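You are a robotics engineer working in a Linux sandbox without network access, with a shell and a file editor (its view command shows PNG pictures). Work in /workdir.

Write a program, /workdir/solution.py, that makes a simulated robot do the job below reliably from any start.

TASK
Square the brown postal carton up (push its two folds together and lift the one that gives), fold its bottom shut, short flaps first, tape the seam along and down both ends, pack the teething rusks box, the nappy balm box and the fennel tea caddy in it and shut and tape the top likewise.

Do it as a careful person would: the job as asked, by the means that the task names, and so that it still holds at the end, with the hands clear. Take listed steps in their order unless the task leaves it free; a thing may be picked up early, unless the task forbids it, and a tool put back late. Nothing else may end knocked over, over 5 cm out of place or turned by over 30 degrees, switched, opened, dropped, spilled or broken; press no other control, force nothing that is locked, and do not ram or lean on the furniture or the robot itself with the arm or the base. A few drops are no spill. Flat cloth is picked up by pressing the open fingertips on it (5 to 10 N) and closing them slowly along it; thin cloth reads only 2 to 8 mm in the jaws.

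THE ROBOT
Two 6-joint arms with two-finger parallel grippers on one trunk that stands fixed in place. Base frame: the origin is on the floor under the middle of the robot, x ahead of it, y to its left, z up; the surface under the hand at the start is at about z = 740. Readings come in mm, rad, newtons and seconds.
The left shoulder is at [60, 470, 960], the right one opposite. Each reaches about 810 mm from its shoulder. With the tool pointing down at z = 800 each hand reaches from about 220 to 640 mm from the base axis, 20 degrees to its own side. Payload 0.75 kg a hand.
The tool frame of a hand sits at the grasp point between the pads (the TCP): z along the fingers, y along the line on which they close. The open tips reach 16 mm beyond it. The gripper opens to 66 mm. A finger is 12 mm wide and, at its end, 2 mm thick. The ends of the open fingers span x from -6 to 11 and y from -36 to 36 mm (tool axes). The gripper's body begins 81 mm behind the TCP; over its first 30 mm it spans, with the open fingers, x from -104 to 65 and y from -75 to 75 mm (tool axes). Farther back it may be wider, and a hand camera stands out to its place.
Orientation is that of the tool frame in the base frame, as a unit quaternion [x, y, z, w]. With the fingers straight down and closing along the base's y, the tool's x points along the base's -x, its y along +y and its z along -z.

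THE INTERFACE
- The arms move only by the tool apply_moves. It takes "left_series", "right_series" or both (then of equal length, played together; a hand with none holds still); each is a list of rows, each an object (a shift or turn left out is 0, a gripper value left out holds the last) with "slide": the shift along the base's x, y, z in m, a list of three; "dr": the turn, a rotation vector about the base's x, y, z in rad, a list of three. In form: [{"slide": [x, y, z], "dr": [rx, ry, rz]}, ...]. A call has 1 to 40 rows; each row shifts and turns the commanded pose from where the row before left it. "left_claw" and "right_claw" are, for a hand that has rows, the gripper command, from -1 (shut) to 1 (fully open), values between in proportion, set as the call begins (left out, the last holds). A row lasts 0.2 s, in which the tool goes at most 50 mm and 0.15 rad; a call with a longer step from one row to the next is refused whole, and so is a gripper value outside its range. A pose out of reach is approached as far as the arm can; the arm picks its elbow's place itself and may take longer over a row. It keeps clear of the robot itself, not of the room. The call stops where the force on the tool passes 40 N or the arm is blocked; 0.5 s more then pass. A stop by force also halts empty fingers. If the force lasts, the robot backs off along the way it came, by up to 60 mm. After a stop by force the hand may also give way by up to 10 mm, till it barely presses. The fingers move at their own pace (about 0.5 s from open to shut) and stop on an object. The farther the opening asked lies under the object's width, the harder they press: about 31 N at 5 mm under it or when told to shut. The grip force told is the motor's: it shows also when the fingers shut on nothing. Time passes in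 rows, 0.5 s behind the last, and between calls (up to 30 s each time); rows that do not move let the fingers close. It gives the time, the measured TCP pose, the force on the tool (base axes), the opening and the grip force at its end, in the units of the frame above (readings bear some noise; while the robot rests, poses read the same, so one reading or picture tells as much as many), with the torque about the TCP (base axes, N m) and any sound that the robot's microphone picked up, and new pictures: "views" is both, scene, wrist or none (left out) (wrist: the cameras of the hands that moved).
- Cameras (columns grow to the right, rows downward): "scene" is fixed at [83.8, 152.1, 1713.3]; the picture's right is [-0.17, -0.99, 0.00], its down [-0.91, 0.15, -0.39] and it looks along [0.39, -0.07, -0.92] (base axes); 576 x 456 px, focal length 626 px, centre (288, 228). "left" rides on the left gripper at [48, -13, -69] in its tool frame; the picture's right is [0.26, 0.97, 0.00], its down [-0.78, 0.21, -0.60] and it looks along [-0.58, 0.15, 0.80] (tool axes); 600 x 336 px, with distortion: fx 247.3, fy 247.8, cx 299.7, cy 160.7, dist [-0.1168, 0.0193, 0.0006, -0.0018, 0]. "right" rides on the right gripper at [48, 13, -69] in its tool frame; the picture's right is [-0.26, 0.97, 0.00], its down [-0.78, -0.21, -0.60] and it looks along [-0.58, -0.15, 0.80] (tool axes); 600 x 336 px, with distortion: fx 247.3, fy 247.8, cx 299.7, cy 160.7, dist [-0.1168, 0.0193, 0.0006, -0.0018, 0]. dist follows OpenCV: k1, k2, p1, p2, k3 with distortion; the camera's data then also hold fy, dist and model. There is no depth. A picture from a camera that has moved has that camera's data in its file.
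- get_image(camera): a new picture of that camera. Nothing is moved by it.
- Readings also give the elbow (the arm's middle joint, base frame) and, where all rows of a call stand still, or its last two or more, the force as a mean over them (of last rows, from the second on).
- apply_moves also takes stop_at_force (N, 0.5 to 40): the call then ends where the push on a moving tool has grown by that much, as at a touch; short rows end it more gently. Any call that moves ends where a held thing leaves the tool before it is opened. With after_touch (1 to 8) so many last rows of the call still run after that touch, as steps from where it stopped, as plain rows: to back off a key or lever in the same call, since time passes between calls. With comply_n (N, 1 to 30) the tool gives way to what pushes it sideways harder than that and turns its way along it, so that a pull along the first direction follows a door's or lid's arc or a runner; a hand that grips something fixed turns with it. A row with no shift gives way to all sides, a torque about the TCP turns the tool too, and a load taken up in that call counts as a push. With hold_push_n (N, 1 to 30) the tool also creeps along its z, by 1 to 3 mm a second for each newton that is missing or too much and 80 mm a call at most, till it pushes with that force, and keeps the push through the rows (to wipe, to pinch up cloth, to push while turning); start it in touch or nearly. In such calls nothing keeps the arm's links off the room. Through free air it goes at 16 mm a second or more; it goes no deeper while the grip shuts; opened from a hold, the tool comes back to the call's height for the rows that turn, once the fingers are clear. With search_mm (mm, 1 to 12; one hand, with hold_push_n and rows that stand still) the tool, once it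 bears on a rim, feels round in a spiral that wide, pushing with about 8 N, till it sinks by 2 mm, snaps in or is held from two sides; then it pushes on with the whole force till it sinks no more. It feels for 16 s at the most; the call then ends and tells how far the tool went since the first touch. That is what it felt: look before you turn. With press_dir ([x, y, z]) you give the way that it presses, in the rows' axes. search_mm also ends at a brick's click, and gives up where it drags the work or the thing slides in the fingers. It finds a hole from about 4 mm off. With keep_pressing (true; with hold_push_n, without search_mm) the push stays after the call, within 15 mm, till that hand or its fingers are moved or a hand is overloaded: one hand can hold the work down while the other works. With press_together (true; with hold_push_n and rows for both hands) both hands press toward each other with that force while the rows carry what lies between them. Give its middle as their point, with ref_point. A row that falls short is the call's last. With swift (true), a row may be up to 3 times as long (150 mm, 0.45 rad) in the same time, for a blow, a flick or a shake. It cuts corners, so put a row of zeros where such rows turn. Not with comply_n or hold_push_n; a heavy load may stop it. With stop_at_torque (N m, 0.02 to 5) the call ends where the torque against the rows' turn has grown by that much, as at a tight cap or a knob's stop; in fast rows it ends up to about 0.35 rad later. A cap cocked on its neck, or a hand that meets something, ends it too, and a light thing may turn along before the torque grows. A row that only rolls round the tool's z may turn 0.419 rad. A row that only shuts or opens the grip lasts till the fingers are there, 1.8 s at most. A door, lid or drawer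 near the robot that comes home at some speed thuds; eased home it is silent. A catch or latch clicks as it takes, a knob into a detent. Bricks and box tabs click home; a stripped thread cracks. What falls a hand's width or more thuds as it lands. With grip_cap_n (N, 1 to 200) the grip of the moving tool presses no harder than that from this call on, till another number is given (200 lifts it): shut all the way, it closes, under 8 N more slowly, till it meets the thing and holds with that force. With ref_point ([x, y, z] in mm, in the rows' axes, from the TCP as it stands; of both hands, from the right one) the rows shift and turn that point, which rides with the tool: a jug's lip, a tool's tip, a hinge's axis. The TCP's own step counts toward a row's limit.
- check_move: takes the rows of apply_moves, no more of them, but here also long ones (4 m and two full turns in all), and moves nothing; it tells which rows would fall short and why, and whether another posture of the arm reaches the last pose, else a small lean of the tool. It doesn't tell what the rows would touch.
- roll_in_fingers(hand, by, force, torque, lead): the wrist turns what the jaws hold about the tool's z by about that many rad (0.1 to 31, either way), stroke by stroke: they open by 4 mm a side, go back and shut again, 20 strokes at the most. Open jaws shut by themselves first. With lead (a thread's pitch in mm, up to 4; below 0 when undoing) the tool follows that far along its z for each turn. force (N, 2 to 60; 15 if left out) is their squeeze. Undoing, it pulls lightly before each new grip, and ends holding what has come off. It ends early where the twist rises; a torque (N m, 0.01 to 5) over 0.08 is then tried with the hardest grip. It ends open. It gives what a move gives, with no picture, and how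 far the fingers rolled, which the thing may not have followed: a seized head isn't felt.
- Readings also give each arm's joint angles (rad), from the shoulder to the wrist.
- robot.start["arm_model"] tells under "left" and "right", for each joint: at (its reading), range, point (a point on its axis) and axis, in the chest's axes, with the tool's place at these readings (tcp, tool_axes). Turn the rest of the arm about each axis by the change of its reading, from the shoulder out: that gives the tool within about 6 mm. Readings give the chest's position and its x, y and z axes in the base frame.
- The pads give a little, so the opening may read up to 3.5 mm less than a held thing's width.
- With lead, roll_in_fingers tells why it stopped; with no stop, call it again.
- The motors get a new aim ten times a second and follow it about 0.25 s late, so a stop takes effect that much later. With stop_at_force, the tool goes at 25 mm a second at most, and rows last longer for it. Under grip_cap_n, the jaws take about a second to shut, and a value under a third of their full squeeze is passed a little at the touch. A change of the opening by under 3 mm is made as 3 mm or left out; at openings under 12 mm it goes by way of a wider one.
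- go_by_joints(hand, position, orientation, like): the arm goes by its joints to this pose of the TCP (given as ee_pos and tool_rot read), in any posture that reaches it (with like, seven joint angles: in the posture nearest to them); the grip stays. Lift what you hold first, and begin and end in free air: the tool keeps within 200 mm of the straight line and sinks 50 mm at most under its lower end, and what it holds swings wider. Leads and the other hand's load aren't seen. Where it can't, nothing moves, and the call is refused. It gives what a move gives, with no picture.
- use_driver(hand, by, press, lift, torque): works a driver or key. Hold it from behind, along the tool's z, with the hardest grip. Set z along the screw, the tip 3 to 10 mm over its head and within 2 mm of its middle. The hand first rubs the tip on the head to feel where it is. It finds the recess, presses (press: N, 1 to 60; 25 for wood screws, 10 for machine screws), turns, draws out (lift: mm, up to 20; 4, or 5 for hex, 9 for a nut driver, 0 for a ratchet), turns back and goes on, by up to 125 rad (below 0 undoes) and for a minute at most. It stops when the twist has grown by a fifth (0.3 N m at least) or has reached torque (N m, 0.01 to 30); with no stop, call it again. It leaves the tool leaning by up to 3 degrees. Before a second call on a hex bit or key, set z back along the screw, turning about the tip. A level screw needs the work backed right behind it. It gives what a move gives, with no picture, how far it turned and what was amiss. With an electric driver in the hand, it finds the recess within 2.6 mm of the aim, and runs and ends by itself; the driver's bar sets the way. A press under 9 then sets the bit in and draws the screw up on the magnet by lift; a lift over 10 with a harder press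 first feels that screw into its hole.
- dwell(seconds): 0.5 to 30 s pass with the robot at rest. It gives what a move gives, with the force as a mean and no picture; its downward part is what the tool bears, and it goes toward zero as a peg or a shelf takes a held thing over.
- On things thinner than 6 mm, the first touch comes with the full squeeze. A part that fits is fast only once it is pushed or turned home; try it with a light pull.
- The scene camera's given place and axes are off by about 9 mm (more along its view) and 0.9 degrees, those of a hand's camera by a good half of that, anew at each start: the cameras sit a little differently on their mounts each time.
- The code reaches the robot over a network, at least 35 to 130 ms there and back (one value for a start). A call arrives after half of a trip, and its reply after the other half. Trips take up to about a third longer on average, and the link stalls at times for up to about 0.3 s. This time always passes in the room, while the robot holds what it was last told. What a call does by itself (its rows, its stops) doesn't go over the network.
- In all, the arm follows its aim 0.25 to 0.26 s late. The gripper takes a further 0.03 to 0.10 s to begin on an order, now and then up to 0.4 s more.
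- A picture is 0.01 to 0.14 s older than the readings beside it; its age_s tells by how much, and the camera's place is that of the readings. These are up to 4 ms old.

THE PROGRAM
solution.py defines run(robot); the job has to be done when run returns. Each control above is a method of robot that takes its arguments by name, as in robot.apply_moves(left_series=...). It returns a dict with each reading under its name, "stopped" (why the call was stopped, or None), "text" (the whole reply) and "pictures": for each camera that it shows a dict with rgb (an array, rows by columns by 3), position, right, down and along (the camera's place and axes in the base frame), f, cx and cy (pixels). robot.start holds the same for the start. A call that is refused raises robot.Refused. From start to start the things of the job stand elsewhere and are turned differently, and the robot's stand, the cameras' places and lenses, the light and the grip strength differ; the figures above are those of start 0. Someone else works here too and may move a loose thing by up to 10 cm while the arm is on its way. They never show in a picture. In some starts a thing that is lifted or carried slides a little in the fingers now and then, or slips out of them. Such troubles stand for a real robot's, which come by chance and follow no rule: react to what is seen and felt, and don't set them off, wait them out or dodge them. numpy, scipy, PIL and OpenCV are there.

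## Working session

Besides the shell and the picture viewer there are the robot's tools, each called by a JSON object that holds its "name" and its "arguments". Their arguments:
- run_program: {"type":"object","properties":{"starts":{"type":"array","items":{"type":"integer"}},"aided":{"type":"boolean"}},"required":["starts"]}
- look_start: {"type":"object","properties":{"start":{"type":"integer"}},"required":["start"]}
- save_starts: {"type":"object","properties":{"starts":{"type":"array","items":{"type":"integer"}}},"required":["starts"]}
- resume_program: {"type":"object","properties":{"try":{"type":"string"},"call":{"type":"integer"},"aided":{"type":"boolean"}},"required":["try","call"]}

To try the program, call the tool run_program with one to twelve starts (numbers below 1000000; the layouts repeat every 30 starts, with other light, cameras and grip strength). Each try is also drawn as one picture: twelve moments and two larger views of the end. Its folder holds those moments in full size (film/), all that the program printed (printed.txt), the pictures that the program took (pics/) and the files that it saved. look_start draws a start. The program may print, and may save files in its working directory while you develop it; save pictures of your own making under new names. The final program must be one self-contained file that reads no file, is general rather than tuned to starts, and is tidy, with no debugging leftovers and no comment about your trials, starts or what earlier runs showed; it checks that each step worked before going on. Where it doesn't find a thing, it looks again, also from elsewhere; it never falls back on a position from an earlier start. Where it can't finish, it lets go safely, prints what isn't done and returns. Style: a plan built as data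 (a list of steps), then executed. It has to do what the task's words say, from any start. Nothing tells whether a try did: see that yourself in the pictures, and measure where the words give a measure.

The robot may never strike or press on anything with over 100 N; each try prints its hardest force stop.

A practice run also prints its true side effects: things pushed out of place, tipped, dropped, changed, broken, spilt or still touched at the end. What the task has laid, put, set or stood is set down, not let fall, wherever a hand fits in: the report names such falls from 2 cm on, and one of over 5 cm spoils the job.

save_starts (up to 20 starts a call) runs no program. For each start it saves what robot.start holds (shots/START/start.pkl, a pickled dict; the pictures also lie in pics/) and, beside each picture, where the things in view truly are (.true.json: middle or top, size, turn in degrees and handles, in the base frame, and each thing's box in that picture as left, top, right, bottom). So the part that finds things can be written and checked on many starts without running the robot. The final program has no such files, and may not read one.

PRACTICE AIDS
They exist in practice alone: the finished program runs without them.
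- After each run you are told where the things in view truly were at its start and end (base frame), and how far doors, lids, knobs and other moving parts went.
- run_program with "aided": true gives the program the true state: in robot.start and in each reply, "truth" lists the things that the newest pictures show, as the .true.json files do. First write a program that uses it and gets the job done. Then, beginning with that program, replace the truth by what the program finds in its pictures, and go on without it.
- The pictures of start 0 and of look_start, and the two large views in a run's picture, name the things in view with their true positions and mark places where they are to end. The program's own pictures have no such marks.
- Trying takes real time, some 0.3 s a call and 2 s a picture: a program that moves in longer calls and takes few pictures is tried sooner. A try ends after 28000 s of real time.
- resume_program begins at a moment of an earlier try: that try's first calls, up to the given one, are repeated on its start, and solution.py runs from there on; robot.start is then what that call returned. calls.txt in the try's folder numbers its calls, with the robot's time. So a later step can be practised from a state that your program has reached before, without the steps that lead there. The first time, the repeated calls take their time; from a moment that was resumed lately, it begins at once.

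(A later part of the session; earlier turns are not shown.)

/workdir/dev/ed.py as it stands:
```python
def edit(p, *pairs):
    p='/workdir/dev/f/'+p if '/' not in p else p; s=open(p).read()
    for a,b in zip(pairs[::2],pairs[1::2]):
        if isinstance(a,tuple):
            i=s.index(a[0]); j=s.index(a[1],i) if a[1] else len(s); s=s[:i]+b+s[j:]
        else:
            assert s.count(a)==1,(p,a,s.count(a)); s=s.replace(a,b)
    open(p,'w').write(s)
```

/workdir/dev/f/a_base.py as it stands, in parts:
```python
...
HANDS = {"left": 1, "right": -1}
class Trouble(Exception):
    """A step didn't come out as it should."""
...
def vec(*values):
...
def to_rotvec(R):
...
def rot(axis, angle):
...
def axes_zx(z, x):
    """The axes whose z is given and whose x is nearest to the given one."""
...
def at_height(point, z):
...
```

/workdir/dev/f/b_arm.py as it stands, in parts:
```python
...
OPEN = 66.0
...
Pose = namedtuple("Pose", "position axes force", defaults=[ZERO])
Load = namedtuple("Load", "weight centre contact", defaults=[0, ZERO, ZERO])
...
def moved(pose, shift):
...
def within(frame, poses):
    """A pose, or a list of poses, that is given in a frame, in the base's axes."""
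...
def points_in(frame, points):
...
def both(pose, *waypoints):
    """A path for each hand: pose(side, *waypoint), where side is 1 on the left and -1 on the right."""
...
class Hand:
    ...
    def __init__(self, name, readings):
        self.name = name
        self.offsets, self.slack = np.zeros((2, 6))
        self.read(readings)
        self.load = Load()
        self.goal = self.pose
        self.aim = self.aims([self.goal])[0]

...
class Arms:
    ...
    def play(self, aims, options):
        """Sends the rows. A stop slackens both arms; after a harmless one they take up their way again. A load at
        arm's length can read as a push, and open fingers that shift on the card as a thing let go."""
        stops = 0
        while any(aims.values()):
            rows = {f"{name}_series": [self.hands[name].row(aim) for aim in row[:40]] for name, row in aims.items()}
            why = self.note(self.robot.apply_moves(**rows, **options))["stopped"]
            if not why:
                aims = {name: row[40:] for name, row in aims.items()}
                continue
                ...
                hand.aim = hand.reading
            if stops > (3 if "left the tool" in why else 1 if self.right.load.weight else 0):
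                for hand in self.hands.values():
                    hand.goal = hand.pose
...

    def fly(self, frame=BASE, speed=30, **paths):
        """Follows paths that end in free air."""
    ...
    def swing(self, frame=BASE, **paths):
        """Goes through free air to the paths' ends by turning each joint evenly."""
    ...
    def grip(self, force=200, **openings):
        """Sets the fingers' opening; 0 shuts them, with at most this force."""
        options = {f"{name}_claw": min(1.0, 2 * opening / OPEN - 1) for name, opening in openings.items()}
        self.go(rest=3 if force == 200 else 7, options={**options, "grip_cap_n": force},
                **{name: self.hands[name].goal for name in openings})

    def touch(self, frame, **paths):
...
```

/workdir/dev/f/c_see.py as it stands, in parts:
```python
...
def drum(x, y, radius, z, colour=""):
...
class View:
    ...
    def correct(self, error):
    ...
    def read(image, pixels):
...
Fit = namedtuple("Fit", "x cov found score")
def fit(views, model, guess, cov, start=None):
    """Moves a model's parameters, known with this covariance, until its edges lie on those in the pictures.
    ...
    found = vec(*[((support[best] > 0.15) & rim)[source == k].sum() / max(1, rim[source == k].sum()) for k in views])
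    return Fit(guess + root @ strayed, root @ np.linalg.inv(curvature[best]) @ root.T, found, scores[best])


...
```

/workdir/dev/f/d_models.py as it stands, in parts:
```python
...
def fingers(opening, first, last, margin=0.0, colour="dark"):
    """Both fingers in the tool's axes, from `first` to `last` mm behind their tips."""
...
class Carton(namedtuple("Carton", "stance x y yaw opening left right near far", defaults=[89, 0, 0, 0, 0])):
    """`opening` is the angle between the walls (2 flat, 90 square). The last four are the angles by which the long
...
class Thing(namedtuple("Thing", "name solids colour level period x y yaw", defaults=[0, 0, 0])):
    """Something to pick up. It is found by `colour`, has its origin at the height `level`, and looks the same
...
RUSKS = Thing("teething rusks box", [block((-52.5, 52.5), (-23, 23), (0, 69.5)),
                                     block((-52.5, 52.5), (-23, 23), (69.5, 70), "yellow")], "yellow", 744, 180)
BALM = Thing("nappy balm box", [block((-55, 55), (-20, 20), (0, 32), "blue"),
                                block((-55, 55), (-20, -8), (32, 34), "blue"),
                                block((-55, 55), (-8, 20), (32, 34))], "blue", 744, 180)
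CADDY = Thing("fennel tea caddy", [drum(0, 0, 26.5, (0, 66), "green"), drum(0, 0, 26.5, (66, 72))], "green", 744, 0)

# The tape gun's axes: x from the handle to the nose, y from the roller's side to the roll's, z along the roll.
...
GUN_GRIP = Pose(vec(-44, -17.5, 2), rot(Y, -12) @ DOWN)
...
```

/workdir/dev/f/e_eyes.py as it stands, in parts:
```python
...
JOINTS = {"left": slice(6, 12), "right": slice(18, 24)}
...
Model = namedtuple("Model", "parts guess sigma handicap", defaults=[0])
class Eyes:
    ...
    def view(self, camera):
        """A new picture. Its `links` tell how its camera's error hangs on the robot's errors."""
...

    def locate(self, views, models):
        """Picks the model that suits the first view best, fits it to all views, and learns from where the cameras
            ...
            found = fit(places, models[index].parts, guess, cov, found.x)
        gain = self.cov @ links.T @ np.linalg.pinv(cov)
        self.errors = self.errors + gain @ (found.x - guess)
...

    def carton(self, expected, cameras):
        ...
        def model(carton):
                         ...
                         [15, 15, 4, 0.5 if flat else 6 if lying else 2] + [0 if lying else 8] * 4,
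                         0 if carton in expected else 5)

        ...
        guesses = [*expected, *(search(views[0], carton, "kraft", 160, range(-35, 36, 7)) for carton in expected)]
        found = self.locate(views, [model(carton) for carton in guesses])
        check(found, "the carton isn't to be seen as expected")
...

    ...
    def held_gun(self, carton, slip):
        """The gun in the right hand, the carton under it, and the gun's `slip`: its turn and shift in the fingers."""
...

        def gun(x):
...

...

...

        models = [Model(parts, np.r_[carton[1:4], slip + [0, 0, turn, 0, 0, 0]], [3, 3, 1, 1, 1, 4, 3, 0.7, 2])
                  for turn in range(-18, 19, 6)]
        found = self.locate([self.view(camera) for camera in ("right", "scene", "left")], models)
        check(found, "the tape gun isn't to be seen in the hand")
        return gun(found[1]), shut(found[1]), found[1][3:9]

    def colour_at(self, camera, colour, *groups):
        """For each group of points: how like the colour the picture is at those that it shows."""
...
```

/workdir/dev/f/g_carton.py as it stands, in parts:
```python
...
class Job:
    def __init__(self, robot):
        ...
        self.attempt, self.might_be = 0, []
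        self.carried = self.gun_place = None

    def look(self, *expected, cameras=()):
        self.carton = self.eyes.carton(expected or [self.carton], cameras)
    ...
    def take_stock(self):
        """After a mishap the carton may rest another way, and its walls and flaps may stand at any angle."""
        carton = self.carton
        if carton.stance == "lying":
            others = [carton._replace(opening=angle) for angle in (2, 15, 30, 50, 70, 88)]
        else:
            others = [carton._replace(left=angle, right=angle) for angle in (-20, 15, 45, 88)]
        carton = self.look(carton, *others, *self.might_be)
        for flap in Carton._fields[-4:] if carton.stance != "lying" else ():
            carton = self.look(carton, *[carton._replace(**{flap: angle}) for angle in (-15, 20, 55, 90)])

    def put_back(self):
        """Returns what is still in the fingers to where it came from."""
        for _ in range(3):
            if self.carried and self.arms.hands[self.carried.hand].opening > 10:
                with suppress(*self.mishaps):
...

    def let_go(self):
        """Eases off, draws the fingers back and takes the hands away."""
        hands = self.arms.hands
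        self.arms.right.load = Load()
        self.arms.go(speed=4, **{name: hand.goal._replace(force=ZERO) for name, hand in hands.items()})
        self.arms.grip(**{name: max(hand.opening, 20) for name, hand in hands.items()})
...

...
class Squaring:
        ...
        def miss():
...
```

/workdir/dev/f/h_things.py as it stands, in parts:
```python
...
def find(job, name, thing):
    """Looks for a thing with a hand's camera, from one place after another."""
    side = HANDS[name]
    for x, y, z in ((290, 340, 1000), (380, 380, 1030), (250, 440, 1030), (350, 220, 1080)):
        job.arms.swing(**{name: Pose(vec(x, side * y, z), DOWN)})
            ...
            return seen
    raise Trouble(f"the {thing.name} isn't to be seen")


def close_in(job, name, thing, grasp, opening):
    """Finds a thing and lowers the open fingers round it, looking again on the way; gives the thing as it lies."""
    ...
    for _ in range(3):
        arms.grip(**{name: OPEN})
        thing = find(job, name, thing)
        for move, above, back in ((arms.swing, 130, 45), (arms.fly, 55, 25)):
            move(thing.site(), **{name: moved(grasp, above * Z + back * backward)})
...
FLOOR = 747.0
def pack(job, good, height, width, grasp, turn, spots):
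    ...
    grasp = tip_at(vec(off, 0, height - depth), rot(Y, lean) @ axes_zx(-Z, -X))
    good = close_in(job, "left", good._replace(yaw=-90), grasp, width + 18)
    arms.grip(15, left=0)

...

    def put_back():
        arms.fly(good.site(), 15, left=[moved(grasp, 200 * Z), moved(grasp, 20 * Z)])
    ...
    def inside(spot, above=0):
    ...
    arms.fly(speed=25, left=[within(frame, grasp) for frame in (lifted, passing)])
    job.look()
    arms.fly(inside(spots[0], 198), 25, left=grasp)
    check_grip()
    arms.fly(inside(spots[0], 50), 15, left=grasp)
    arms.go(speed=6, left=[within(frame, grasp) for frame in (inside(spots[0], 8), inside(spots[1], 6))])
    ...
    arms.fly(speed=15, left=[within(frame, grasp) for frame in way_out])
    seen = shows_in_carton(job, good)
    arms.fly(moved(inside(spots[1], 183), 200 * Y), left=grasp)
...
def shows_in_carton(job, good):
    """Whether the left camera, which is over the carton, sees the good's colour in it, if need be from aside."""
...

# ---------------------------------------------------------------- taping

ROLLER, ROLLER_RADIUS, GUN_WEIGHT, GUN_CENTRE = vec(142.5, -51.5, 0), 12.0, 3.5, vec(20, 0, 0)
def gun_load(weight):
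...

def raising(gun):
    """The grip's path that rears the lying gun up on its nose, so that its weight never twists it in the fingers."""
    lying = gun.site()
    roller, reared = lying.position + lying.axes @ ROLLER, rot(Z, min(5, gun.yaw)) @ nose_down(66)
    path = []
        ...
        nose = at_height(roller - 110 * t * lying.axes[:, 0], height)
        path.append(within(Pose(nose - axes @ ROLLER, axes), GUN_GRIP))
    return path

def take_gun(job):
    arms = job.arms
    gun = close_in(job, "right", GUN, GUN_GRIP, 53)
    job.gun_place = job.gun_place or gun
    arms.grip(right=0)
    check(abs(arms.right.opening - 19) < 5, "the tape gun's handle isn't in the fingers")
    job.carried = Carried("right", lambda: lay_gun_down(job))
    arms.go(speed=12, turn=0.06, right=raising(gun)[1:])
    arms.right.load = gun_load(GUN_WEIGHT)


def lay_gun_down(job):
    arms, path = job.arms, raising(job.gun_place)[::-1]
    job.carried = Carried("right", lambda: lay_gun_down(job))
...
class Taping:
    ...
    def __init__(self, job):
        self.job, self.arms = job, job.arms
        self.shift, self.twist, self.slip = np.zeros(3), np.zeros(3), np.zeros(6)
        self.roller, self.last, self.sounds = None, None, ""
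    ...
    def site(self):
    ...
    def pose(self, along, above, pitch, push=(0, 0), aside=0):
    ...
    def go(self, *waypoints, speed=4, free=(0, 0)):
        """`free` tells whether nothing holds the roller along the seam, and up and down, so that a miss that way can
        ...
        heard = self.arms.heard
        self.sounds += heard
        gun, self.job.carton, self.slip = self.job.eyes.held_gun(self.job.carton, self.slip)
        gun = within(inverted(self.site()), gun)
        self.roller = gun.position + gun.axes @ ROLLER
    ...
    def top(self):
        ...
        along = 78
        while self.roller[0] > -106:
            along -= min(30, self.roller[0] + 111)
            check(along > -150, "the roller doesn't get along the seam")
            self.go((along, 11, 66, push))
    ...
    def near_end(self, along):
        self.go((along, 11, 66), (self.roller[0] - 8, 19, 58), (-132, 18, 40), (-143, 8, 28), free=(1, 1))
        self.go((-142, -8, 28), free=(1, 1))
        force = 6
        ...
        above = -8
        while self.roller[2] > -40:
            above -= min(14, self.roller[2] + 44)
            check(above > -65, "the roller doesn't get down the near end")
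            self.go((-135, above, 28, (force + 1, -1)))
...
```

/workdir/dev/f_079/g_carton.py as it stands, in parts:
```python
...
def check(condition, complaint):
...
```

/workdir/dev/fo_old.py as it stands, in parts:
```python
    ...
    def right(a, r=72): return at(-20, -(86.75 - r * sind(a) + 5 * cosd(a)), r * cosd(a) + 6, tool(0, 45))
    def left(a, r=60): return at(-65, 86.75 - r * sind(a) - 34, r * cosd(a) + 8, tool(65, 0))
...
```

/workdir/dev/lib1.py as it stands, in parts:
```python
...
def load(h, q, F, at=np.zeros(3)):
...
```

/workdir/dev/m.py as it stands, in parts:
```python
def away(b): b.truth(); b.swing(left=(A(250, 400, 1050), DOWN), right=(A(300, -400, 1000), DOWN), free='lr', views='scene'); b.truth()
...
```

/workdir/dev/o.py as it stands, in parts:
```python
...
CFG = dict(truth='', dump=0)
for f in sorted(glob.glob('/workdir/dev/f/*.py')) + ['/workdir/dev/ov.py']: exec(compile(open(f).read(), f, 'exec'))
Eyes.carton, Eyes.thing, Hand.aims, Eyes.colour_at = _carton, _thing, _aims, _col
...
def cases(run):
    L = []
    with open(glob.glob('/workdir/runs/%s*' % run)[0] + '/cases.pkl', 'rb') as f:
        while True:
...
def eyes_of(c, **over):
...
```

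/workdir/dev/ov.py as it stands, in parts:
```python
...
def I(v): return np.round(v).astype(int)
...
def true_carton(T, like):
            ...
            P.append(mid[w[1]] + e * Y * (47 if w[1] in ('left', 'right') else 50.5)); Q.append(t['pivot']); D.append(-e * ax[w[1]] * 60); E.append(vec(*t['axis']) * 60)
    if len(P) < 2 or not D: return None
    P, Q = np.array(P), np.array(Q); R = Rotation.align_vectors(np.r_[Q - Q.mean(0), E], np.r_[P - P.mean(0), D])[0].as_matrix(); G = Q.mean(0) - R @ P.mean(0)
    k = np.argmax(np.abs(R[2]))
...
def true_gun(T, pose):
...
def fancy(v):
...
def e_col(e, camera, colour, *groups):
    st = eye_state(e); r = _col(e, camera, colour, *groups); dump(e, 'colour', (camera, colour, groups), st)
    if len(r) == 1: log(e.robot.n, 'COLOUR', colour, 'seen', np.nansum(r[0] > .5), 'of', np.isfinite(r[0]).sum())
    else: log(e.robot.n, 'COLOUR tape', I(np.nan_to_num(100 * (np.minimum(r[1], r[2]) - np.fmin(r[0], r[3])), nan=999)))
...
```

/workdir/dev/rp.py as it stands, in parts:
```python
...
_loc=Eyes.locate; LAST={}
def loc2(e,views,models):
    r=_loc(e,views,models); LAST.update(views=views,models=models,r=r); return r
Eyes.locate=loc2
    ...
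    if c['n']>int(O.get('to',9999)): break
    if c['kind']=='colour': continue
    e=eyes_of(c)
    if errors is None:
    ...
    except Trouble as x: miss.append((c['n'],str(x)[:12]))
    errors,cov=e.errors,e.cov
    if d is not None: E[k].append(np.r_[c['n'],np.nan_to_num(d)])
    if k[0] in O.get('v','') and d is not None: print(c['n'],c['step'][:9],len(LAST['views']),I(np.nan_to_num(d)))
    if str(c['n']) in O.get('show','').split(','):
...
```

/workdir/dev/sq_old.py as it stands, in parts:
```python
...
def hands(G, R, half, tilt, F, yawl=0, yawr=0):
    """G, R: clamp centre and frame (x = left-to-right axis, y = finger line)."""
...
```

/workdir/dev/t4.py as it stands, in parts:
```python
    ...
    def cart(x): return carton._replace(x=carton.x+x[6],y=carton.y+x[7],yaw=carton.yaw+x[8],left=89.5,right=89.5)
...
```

View /workdir/pics/a.png

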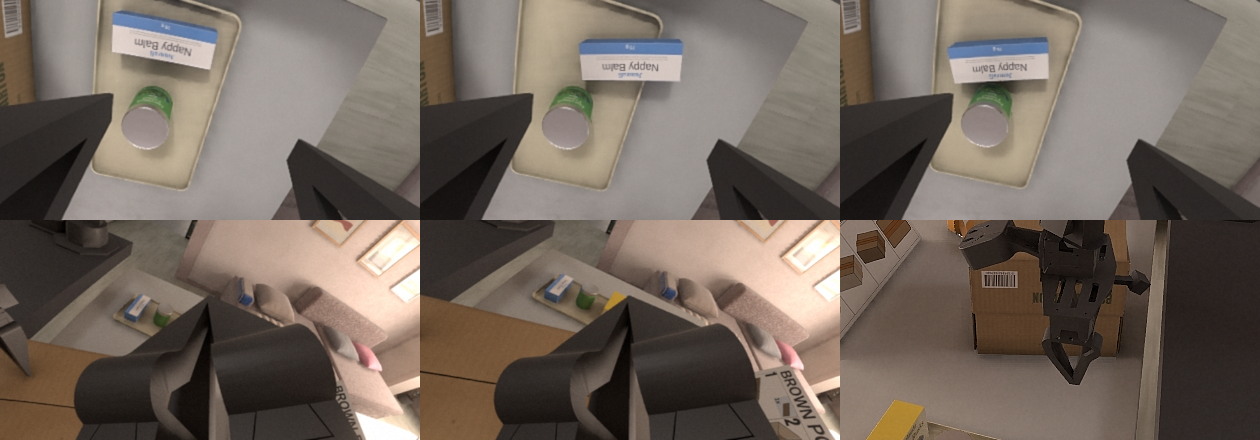

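```bash
cd /workdir; cat > /tmp/v.py <<'EOF'
exec(open('/workdir/dev/o.py').read())
for run in sorted(glob.glob('/workdir/runs/08[23]*')):
    C=cases(os.path.basename(run)); out=[]; done=set(); cart=None
    for c in C:
        if c['kind']=='carton': cart=fancy(c['args'])[0][0]
        if c['kind']=='colour' and 'left' in c['pics'] and c['args'][1] not in done:
            col=c['args'][1]; done.add(col); e=eyes_of(c)
            for n,h in e.arms.hands.items(): h.correct(np.radians(e.errors[JOINTS[n]]))
            good,spot,turn,h={'yellow':(RUSKS,(-44,-13),0,70),'blue':(BALM,(-17,-12),90,34),'green':(CADDY,(-12,45),0,72)}[col]
            G=[]
            for sp in (spot,(60,30),(-60,-62) if col=='green' else (-20,45)):
                f=within(cart.site(),Pose(vec(*sp,0),rot(Z,turn-90))); f=f._replace(position=at_height(f.position,FLOOR))
                G.append(points_in(f,[(x,y,h) for x in range(-14,15,4) for y in range(-14,15,4)]))
            L=e.colour_at('left','kraft',*G)
            out.append(' '.join('%s/%d'%('%.2f'%np.nanmedian(l) if np.isfinite(l).any() else '-',np.isfinite(l).sum()) for l in L))
    print(run[-7:],' | '.join(out))
EOF
python3 /tmp/v.py
```

```text
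start31 0.00/40 0.94/13 -/0 | 0.15/56 0.91/64 1.00/64 | 0.14/64 0.95/64 1.00/64
start32 0.00/37 1.00/11 -/0 | 0.39/61 1.00/64 1.00/64 | 0.28/64 1.00/64 1.00/64
start33 0.00/56 1.00/27 -/0 | 0.51/64 1.00/64 1.00/64 | 0.33/64 1.00/64 0.89/64
start34 0.00/46 0.99/19 -/0 | 0.21/64 0.95/64 1.00/64 | 0.16/64 1.00/64 1.00/64
start36 0.00/50 0.92/22 -/0 | 0.23/64 0.87/64 1.00/64 | 0.23/64 0.92/64 1.00/61
start38 0.00/43 0.97/16 -/0 | 0.44/64 0.87/64 1.00/64 | 0.35/64 0.97/64 1.00/49
start39 0.00/33 0.93/5 -/0 | 0.32/64 0.87/64 1.00/64 | 0.21/64 0.91/64 1.00/64
start40 0.00/40 0.97/14 -/0 | 0.17/63 0.94/64 1.00/64 | 0.16/64 0.98/64 1.00/64
start41 0.00/56 0.93/30 -/0 | 0.31/64 0.90/64 1.00/64 | 0.23/64 0.92/64 1.00/41
start44 0.00/54 0.89/26 -/0 | 0.23/64 0.85/64 1.00/64 | 0.22/64 0.88/64 1.00/58
start45 0.00/33 1.00/4 -/0 | 0.29/60 1.00/64 1.00/64 | 0.23/64 1.00/64 1.00/64
start46 0.00/37 0.99/11 -/0 | 0.34/53 0.97/64 1.00/64 | 0.24/64 0.98/64 1.00/64
```

```bash
cd /workdir; cp -r dev/f dev/f_083; cat > /tmp/e.py <<'EOF'
exec(open('dev/ed.py').read())
edit('b_arm.py', '''        self.load = Load()
        self.goal = self.pose
''', '''        self.load, self.holds = Load(), False
        self.goal = self.pose
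''',
'''            if stops > (3 if "left the tool" in why else 1 if self.right.load.weight else 0):
''', '''            if "left the tool" in why:
                allowed = 0 if self.left.holds or self.right.holds else 3
            else:
                allowed = 1 if self.right.load.weight else 0
            if stops > allowed:
''',
'''        self.go(rest=3 if force == 200 else 7, options={**options, "grip_cap_n": force},
                **{name: self.hands[name].goal for name in openings})
''', '''        hands = {name: self.hands[name] for name in openings}
        for hand in hands.values():
            hand.holds = False
        self.go(rest=3 if force == 200 else 7, options={**options, "grip_cap_n": force},
                **{name: hand.goal for name, hand in hands.items()})
        for name, hand in hands.items():
            hand.holds = openings[name] == 0 and hand.opening > 0.3
''')
edit('c_see.py', '''    return Fit(guess + root @ strayed, root @ np.linalg.inv(curvature[best]) @ root.T, found, scores[best])''',
'''    score = scores[best] - 0.8 * weight.sum()
    return Fit(guess + root @ strayed, root @ np.linalg.inv(curvature[best]) @ root.T, found, score)''')
edit('e_eyes.py', ('    def locate(self', '        gain = self.cov'), '''    def locate(self, views, models, finalists=1):
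        """Fits the models to the first view and the best few to all views, and learns from where the cameras turn out
        to be with the best one. Gives that model's index and parameters, which the cameras' errors follow, or None."""
        count = len(models[0].guess)
        places = {count + 6 * k: view for k, view in enumerate(views)}
        links = np.vstack([np.zeros((count, 30))] + [view.links for view in views])
        guesses = [np.r_[model.guess, np.zeros(6 * len(views))] for model in models]
        covs = [links @ self.cov @ links.T + np.diag(np.hstack([model.sigma] + [view.doubt for view in views]) ** 2)
                for model in models]
        fits = [fit({count: views[0]}, model.parts, *prior) for model, *prior in zip(models, guesses, covs)]

        def merit(index):
            return fits[index].score - models[index].handicap

        best = sorted(range(len(models)), key=merit)[-finalists:]
        for index in best if views[1:] else ():
            found = fits[index]
            for k in list(places)[1:]:
                found = fit({k: places[k]}, models[index].parts, found.x, found.cov)
            fits[index] = fit(places, models[index].parts, guesses[index], covs[index], found.x)
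        index = max(best, key=merit)
        found, guess, cov = fits[index], guesses[index], covs[index]
        if np.sort(found.found)[len(views) // 2] < 0.5:
            return None
''',
'''0 if carton in expected else 5)''', '''0 if carton == expected[0] else 2 if carton in expected else 5)''',
'''[model(carton) for carton in guesses])''', '''[model(carton) for carton in guesses], len(expected))''')
edit('g_carton.py', ('        carton = self.carton\n        if carton.stance == "lying":\n            others', '    def put_back'), '''        carton = self.carton
        if carton.stance == "lying":
            others = [carton._replace(opening=angle) for angle in (2, 15, 30, 50, 70, 88)]
        else:
            others = [carton._replace(left=angle, right=angle) for angle in (-20, 15, 50, 88)]
        self.arms.grip(left=OPEN, right=OPEN)
        self.arms.swing(**both(lambda side: Pose(vec(360, 240 * side - 50, 1060), axes_zx(-Z, side * Y))))
        carton = self.look(carton, *others, *self.might_be, cameras=HANDS)
        for flap in Carton._fields[-4:] if carton.stance != "lying" else ():
            others = [carton._replace(**{flap: angle}) for angle in (-15, 20, 55, 90)]
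            carton = self.look(carton, *others, cameras=HANDS)

''',
'''        self.carried = self.gun_place = None
''', '''        self.carried = self.gun_place = None
        self.brought = set()
''',
'''    def let_go(self):
        """Eases off, draws the fingers back and takes the hands away."""
        hands = self.arms.hands
''', '''    def let_go(self):
        """Eases off, draws the fingers back and takes the hands away."""
        hands = self.arms.hands
        self.arms.left.holds = self.arms.right.holds = False
''')
edit('h_things.py', '''    """Looks for a thing with a hand's camera, from one place after another."""
    side = HANDS[name]
''', '''    """Looks for a thing with a hand's camera, from one place after another; None if it is nowhere to be seen."""
    side = HANDS[name]
    job.arms.grip(**{name: OPEN})
''', '''    raise Trouble(f"the {thing.name} isn't to be seen")
''', '''    return None
''',
'''        arms.grip(**{name: OPEN})
        thing = find(job, name, thing)
''', '''        seen = find(job, name, thing)
        check(seen, f"the {thing.name} isn't to be seen")
        thing = seen
''',
'''    good = close_in(job, "left", good._replace(yaw=-90), grasp, width + 18)
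''', '''    if good.name in job.brought and not find(job, "left", good):
        return
    good = close_in(job, "left", good, grasp, width + 18)
''',
'''    job.look()
    arms.fly(inside(spots[0], 198), 25, left=grasp)
''', '''    job.look()
    job.brought.add(good.name)
    arms.fly(inside(spots[0], 198), 25, left=grasp)
''',
('    seen = shows_in_carton(job, good)', '# ---------------------------------------------------------------- taping'), '''    top = points_in(inside(spots[1]), [(x, y, height) for x in range(-14, 15, 4) for y in range(-14, 15, 4)])
    card = job.eyes.colour_at("left", "kraft", top)[0]
    arms.fly(moved(inside(spots[1], 183), 200 * Y), left=grasp)
    check((card < 0.7).sum() >= (card > 0.7).sum() / 3, f"the {good.name} isn't to be seen in the carton")


''',
'''def take_gun(job):''', '''def check_handle(job):
    check(abs(job.arms.right.opening - 21) < 6, "the tape gun's handle isn't in the fingers")


def take_gun(job):''',
'''    check(abs(arms.right.opening - 19) < 5, "the tape gun's handle isn't in the fingers")
''', '''    check_handle(job)
''',
'''    arms.right.load = gun_load(GUN_WEIGHT)
''', '''    check_handle(job)
    arms.right.load = gun_load(GUN_WEIGHT)
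''',
'''        self.sounds += heard
''', '''        self.sounds += heard
        check_handle(self.job)
''',
'''        while self.roller[0] > -106:
            along -= min(30, self.roller[0] + 111)
''', '''        while self.roller[0] > -109:
            along -= min(30, self.roller[0] + 114)
''',
('''        self.go((-142, -8, 28), free=(1, 1))''', '''        while self.roller[2] > -40:'''), '''        above, force = -11, 6
        self.go((-142, above, 28), free=(1, 1))
        if abs(self.roller[2] - above) > 3:
            self.go((-142, above, 28), free=(1, 1))
        while not self.go((-135, above, 28), (-135, above, 28, (force, 0))):
            force += 1.5
            check(force < 12, "the tape doesn't take on the near end")
        check(self.roller[2] < 0, "the roller slipped off the near end")
''',
'''        while self.roller[2] > -40:
            above -= min(14, self.roller[2] + 44)
''', '''        while self.roller[2] > -41:
            above -= min(14, self.roller[2] + 45)
''')
edit('d_models.py', '''"yellow", 744, 180)''', '''"yellow", 744, 180, yaw=-90)''', '''"blue", 744, 180)''', '''"blue", 744, 180, yaw=-90)''',
'''CADDY = Thing("fennel tea caddy", [drum(0, 0, 26.5, (0, 66), "green"), drum(0, 0, 26.5, (66, 72))], "green", 744, 0)''',
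'''CADDY = Thing("fennel tea caddy", [drum(0, 0, 26.5, (0, 66), "green"),
                                   drum(0, 0, 26.5, (66, 72))], "green", 744, 0, yaw=-90)''')
edit('/workdir/dev/ov.py', "'seen', np.nansum(r[0] > .5), 'of'", "'median %.2f' % np.nanmedian(r[0]), (r[0] < .7).sum(), 'of'")
edit('/workdir/dev/rp.py', "    if c['kind']=='colour': continue\n", "    if c['kind']=='colour' or c['readings']['right_grip_width']<5 and c['kind']=='held': continue\n")
EOF
python3 /tmp/e.py; awk 'length>120{print FILENAME": "FNR}' dev/f/*.py; grep -n "w2[0-9]\|w1[0-9]" -oh runs/08[023]*/log.txt | sed 's/.*://' | sort | uniq -c; cat dev/RP; time dev/RP 083_start46,082_start31 083_start40,083_start41
```

```text
dev/f/d_models.py: 78
    304 w22
    134 w23
     96 w24
     17 w25
      5 w26
      4 w27
#!/bin/bash
export OMP_NUM_THREADS=1 OPENBLAS_NUM_THREADS=1
a=$1; b=$2; shift; shift
(python3 /workdir/dev/rp.py $a "$@" > /tmp/a.txt 2>&1 & python3 /workdir/dev/rp.py $b "$@" > /tmp/b.txt 2>&1; wait); cat /tmp/a.txt /tmp/b.txt | sed 's/  */ /g; s/\[ /[/g'
Traceback (most recent call last):
 File "/workdir/dev/rp.py", line 24, in <module>
 r=e.carton(*a); t=true_carton(c['T'],r)
 File "/workdir/dev/f/e_eyes.py", line 99, in carton
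 found = self.locate(views, [model(carton) for carton in guesses], len(expected))
TypeError: loc2() takes 3 positional arguments but 4 were given
Traceback (most recent call last):
 File "/workdir/dev/rp.py", line 24, in <module>
 r=e.carton(*a); t=true_carton(c['T'],r)
 File "/workdir/dev/f/e_eyes.py", line 99, in carton
 found = self.locate(views, [model(carton) for carton in guesses], len(expected))
TypeError: loc2() takes 3 positional arguments but 4 were given
real	0m0.666s
user	0m1.024s
sys	0m0.132s
```

```bash
cd /workdir; cat > /tmp/e.py <<'EOF'
exec(open('dev/ed.py').read())
edit('h_things.py', 'abs(job.arms.right.opening - 21) < 6', '14 < job.arms.right.opening < 32')
edit('d_models.py', '''(69.5, 70), "yellow")], "yellow", 744, 180, yaw=-90)''', '''(69.5, 70), "yellow")],
              "yellow", 744, 180, yaw=-90)''')
edit('/workdir/dev/rp.py', 'def loc2(e,views,models):\n    r=_loc(e,views,models)', 'def loc2(e,views,models,*a):\n    r=_loc(e,views,models,*a)')
EOF
python3 /tmp/e.py; time dev/RP 083_start46,082_start31 083_start40,083_start41
```

```text
083_start46 miss [(508, 'fennel'), (526, 'fennel'), (544, 'fennel')] 0.8s dq [0.7 0.1 -0.7 0.4 -0.6 1.6] [1.3 0.5 -0.4 -3.8 0.9 -0.8]
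 carton rms [2.8 3.3 0.4 0.6 15.3 68.5 3.5 14.4] max [5 5 2 2 74 123 12 80] at [553 409 402 176 177 531 395 249]
 thing rms [4.3 3.8 0.5] max [8 6 1] at [467 427 423]
 held rms [3.3 4.2 3. 2.4 0.5 1. ] max [9 15 7 6 1 3] at [353 221 357 221 357 225]
082_start31 miss [] 0.8s dq [0.1 -0.1 -0.4 0.6 -0.4 2.5] [-0.2 0.3 -0.2 -0.2 0.8 0.6]
 carton rms [2.3 3.5 0.3 0.8 2.7 1.7 1.6 1.6] max [5 8 1 3 11 5 4 4] at [9 288 13 295 281 281 274 274]
 thing rms [4.2 2.6 0.2] max [8 4 1] at [309 311 309]
 held rms [1.9 1.5 2.3 0.7 0.3 1. ] max [4 3 5 1 1 2] at [262 238 254 262 162 262]
083_start40 miss [(419, 'fennel'), (421, 'fennel'), (423, 'fennel'), (425, 'fennel'), (437, 'fennel'), (439, 'fennel'), (441, 'fennel'), (443, 'fennel'), (455, 'fennel'), (457, 'fennel'), (459, 'fennel'), (461, 'fennel')] 0.8s dq [0.8 0.4 -0.5 -2.6 0. 3.8] [-1.2 -0.1 -0.2 2.6 0.5 2.1]
 carton rms [3.2 2.8 0.3 0.4 1.9 1.3 48.4 2.4] max [8 7 1 1 10 5 76 6] at [351 293 293 293 279 279 468 272]
 thing rms [3.3 5.4 0.4] max [5 22 1] at [307 358 354]
 held rms [1.4 3.4 1.8 1.5 0.3 1.6] max [3 6 4 2 1 2] at [257 177 241 257 185 181]
083_start41 miss [(533, 'fennel'), (535, 'fennel'), (537, 'fennel'), (539, 'fennel'), (551, 'fennel'), (553, 'fennel'), (555, 'fennel'), (557, 'fennel'), (569, 'fennel'), (571, 'fennel'), (573, 'fennel'), (575, 'fennel')] 1.0s dq [0.4 0.6 -0.8 -2.5 1.3 2.5] [0.8 0.1 -0.2 -1. -1.1 1.6]
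 carton rms [1.6 2.5 0.3 0.4 12. 14.4 52.3 11.5] max [7 6 1 1 38 45 93 80] at [9 440 101 72 272 272 280 280]
 thing rms [3.5 3. 0.5] max [7 6 2] at [147 458 454]
 held rms [1.7 1.5 2.1 0.4 0.5 0.6] max [5 4 5 1 1 1] at [408 412 252 256 252 408]
real	3m54.070s
user	6m39.471s
sys	0m0.400s
```

```bash
cd /workdir; grep "^101 \|^97 \|^272 \|^280 \|^115 " runs/083_start41/log.txt; python3 dev/rp.py 083_start46 v=h to=226 show=213,221 | cut -c1-150
```

```text
101 carton 1 inverted [344 -24 91 92 -14 -14 0 0] err [3.5 2.6 1.2] [1 -4 3 -4 1] 0.4s
115 carton 3 inverted [341 -24 93 92 -14 -14 95 95] err [0.8 2.8 0.1] [0 -1 1 -2 -1] 1.0s
272 carton 1 inverted [382 -72 10 92 90 90 95 95] err [-0.7 -0.5 0.3] [1 -38 -45 -3 -4] 1.5s
280 carton 3 inverted [382 -72 10 92 90 90 95 95] err [0.3 1.7 0.1] [0 -37 -44 -93 -80] 0.9s
213 tape_seam 3 [ 2  4  1  6  0  1  0  0 -1  0  1 -1]
217 tape_seam 3 [-1  5  2  6  0  1 -1  0 -1  1  2 -1]
221 tape_seam 3 [ 0 15 -4  6  0  2 -2  1 -1  4  1 -6]
225 tape_seam 3 [ 0 14 -5  5  0  3 -2  1 -1  5  1 -7]
083_start46 miss [] 0.3s dq [ 0.5 -0.  -0.4  0.6 -0.9  1. ] [ 1.1  0.3 -0.2 -3.7  1.1 -0.8]
  carton rms [ 1.8  3.3  0.3  0.7 21.8 35.6  3.2 15.4] max [ 3  5  1  2 74 77  9 73] at [125  76 178 176 177 185 142 185]
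  thing rms [2.6 3.9 0.5] max [4 4 1] at [149 202 202]
  held rms [ 1.  10.7  3.1  6.1  0.2  2.2] max [ 2 15  5  6  0  3] at [213 221 225 221 225 225]
```

View /workdir/pics/a.png

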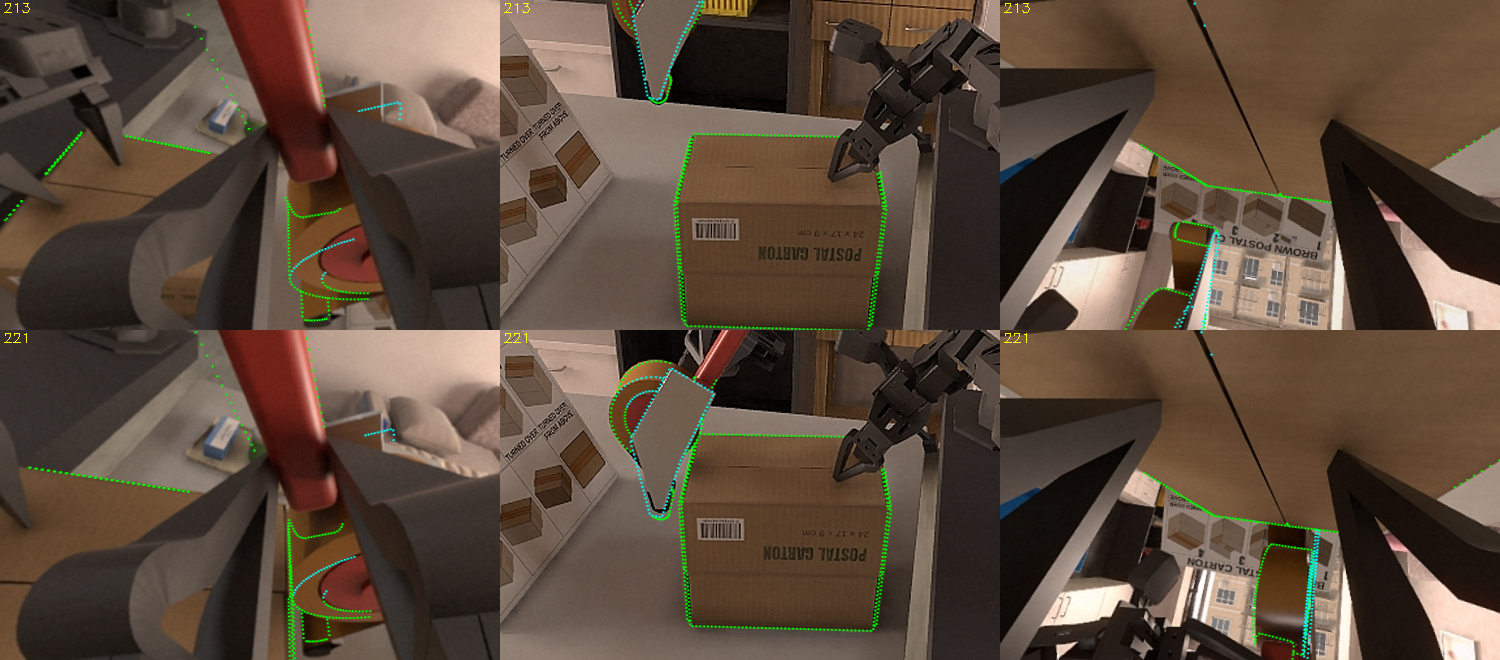

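```bash
cd /workdir; cat > dev/slips.py <<'EOF'
exec(open('/workdir/dev/o.py').read())
for run in sorted(sum((glob.glob('/workdir/runs/%s*'%a) for a in sys.argv[1:]),[])):
    last=None; ln=-99; out=[]
    for c in cases(os.path.basename(run)):
        if c['kind']!='held' or c['readings']['right_grip_width']<5: continue
        e=eyes_of(c); h=e.arms.right
        if c['n']-ln>20: off=np.radians(e.errors[JOINTS['right']]); last=None
        ln=c['n']; h.correct(off); t=true_gun(c['T'],h.pose)
        if not t: continue
        R0=h.pose.axes@GUN_GRIP.axes.T; s=np.r_[np.degrees(to_rotvec(R0.T@t.axes)), t.axes.T@(t.position-h.pose.position)+GUN_GRIP.position]
        if last is None: out.append('| %d %s'%(c['n'],I(s)))
        elif np.abs(s-last)[:2].max()>2.5 or np.abs(s-last)[3:].max()>5: out.append('%d d%s'%(c['n'],I(s-last)))
        last=s
    print(run[-11:],' '.join(' '.join(out).split()).replace('[ ','['))
EOF
python3 dev/slips.py 082 083
```

```text
082_start31 | 162 [0 0 -1 -1 1 -5]
082_start32 | 164 [0 0 -1 -2 -2 -6]
082_start33 | 165 [-1 -1 -1 -2 0 2]
082_start34 | 162 [0 -1 0 1 0 3]
082_start36 | 161 [0 -1 0 -2 -1 -3]
082_start38 | 161 [1 1 -1 -1 2 1]
083_start39 | 159 [0 0 -1 -5 -3 1]
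083_start40 | 165 [-1 -1 0 -3 -1 1]
083_start41 | 160 [0 -1 0 -1 -2 2] | 308 [-1 -1 1 -3 -2 -1]
083_start44 | 162 [1 2 -1 -1 -2 -11]
083_start45 | 163 [0 1 -1 7 7 3] 243 d[-1 -1 -6 3 -7 0]
083_start46 | 213 [-3 -6 -1 0 3 -24] | 277 [-1 -1 0 0 3 -4] 353 d[0 -1 -4 6 -4 1]
```

```bash
cd /workdir; cat > /tmp/e.py <<'EOF'
exec(open('dev/ed.py').read())
edit('e_eyes.py', '''                  for turn in range(-18, 19, 6)]
''', '''                  for turn in range(-18, 19, 6)]
        models.append(Model(parts, np.r_[carton[1:4], slip], [3, 3, 1, 2, 6, 6, 10, 1, 8], 4))
''')
edit('/workdir/dev/rp.py', "    errors,cov=e.errors,e.cov\n    if d is", "    errors,cov=e.errors,e.cov\n    if k=='held' and LAST['r'] and LAST['r'][0]==7: miss.append((c['n'],'wide'))\n    if d is",
"    if c['kind']=='colour' or", "    if c['step']=='pack' and 'nopack' in O: continue\n    if c['kind']=='colour' or")
EOF
python3 /tmp/e.py; python3 dev/rp.py 083_start46 v=h to=226 | cut -c1-150;  dev/RP 083_start44,083_start39 083_start45,082_start33 nopack=1
```

```text
213 tape_seam 3 [  2   0   1   0   0  -1  -2  -6  -1  -2   2 -17]
217 tape_seam 3 [  0   1   1   0   0   0  -3  -6  -1  -1   2 -17]
221 tape_seam 3 [  0   3  -1   0   0   0  -3  -6  -1   0   2 -17]
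225 tape_seam 3 [ -1   2  -1   0   1   0  -3  -6  -1   0   2 -17]
083_start46 miss [(213, 'wide')] 0.3s dq [ 0.4 -0.  -0.4  0.6 -0.9  1.3] [ 1.1  0.4 -0.2 -3.6  1.1 -0.7]
  carton rms [ 1.8  3.3  0.3  0.7 21.8 35.6  3.2 15.4] max [ 3  5  1  2 74 77  9 73] at [125  76 178 176 177 185 142 185]
  thing rms [2.6 3.9 0.5] max [4 4 1] at [149 202 202]
  held rms [1.3 1.6 1.1 0.3 0.3 0.5] max [2 3 1 0 1 1] at [213 221 213 213 225 213]
083_start44 miss [(162, 'wide')] 0.7s dq [0.1 -0. -1. 1.6 -1.9 1.9] [0.9 0.6 -0.4 -3.9 0.2 1.6]
 carton rms [3.3 7.6 0.3 0.5 2.1 3. 2.4 1.9] max [5 12 1 1 6 11 5 4] at [13 314 80 307 300 300 123 314]
 thing rms [2.5 5.1 0.2] max [4 5 0] at [149 151 149]
 held rms [2.4 1.6 4. 1.1 0.5 1.8] max [7 3 7 2 1 3] at [278 194 262 166 278 206]
083_start39 miss [] 0.6s dq [-0.1 -0.1 -0.5 0.6 -0.3 1. ] [-0.5 -0. -0.4 0.8 -0.5 -0.7]
 carton rms [3.8 3.3 0.3 0.7 2.8 2.7 2.7 2.9] max [6 7 1 2 10 10 8 6] at [86 291 9 284 277 277 120 284]
 thing rms [6.6 1.2 0.1] max [9 2 0] at [146 146 150]
 held rms [1.4 1.5 2.5 0.7 0.4 1. ] max [3 4 6 2 1 2] at [259 255 239 255 239 259]
083_start45 miss [] 0.6s dq [-1.1 -0.5 0.2 3.6 3. 2.7] [-0.9 -0. 0. 2.2 2.8 0.4]
 carton rms [8.6 2.5 0.4 0.4 2.8 3. 2.1 2.4] max [11 7 1 1 10 10 4 5] at [278 299 130 104 285 285 299 285]
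 thing rms [9.9 1.8 0.4] max [10 2 0] at [154 152 150]
 held rms [1.6 1.6 2.4 0.4 0.5 1. ] max [4 4 4 1 1 2] at [263 163 251 163 163 218]
082_start33 miss [] 0.9s dq [-1.6 -0.3 -0.2 3.2 3.2 2.1] [0.1 0.1 -0.1 -0. -0.1 0.5]
 carton rms [5.9 1.6 0.6 0.6 1.9 1.8 4.7 4.8] max [13 4 1 1 4 4 13 13] at [9 32 132 298 149 277 284 284]
 thing rms [3.3 3. 0.4] max [5 4 1] at [152 152 156]
 held rms [2.5 2.1 3.4 0.4 0.4 1.1] max [7 4 6 1 1 2] at [261 165 245 265 169 185]
```

```bash
cd /workdir; cat > /tmp/e.py <<'EOF'
exec(open('dev/ed.py').read())
edit('h_things.py', '''def raising(gun):
    """The grip's path that rears the lying gun up on its nose, so that its weight never twists it in the fingers."""
    lying = gun.site()
''', '''def raising(gun, slip):
    """The grip's path that rears the lying gun up on its nose, so that its weight never twists it in the fingers."""
    lying, grip = gun.site(), moved(GUN_GRIP, max(0, -slip[5] - 4) * Z)
''', 'path.append(within(Pose(nose - axes @ ROLLER, axes), GUN_GRIP))', 'path.append(within(Pose(nose - axes @ ROLLER, axes), grip))',
'''    job.gun_place = job.gun_place or gun
''', '''    job.gun_place, job.gun_slip = job.gun_place or gun, np.zeros(6)
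''', 'right=raising(gun)[1:])', 'right=raising(gun, job.gun_slip)[1:])', 'raising(job.gun_place)[::-1]', 'raising(job.gun_place, job.gun_slip)[::-1]',
'self.shift, self.twist, self.slip = np.zeros(3), np.zeros(3), np.zeros(6)', 'self.shift, self.twist = np.zeros((2, 3))',
'gun, self.job.carton, self.slip = self.job.eyes.held_gun(self.job.carton, self.slip)', 'gun, self.job.carton, self.job.gun_slip = self.job.eyes.held_gun(self.job.carton, self.job.gun_slip)')
edit('g_carton.py', 'self.carried = self.gun_place = None', 'self.carried = self.gun_place = self.gun_slip = None')
EOF
python3 /tmp/e.py; dev/B; grep "^[4-7][0-9] r" runs/082_start36/moves.txt | cut -c1-22 | tr '\n' ';'
```

```text
40 r [304 -288 750] e[;41 r [305 -280 750] e[;42 r [304 -272 750] e[;43 r [304 -269 750] e[;44 r [304 -265 750] e[;45 r [305 -261 751] e[;46 r [304 -257 750] e[;47 r [305 -255 749] e[;48 r [307 -254 751] e[;49 r [307 -249 777] e[;50 r [309 -241 807] e[;51 r [306 -225 842] e[;52 r [307 -170 893] e[;54 r [396 -192 912] e[;55 r [396 -192 913] e[;56 r [396 -190 914] e[;57 r [395 -182 914] e[;58 r [395 -182 912] e[;59 r [394 -182 910] e[;60 r [394 -182 908] e[;61 r [394 -182 906] e[;62 r [396 -181 905] e[;63 r [396 -181 905] e[;64 r [396 -176 906] e[;65 r [396 -146 908] e[;68 r [394 -50 873] e[-;71 r [398 -183 914] e[;72 r [398 -208 952] e[;74 r [398 -209 953] e[;75 r [252 -179 1017] e;76 r [252 -178 906] e[;
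```

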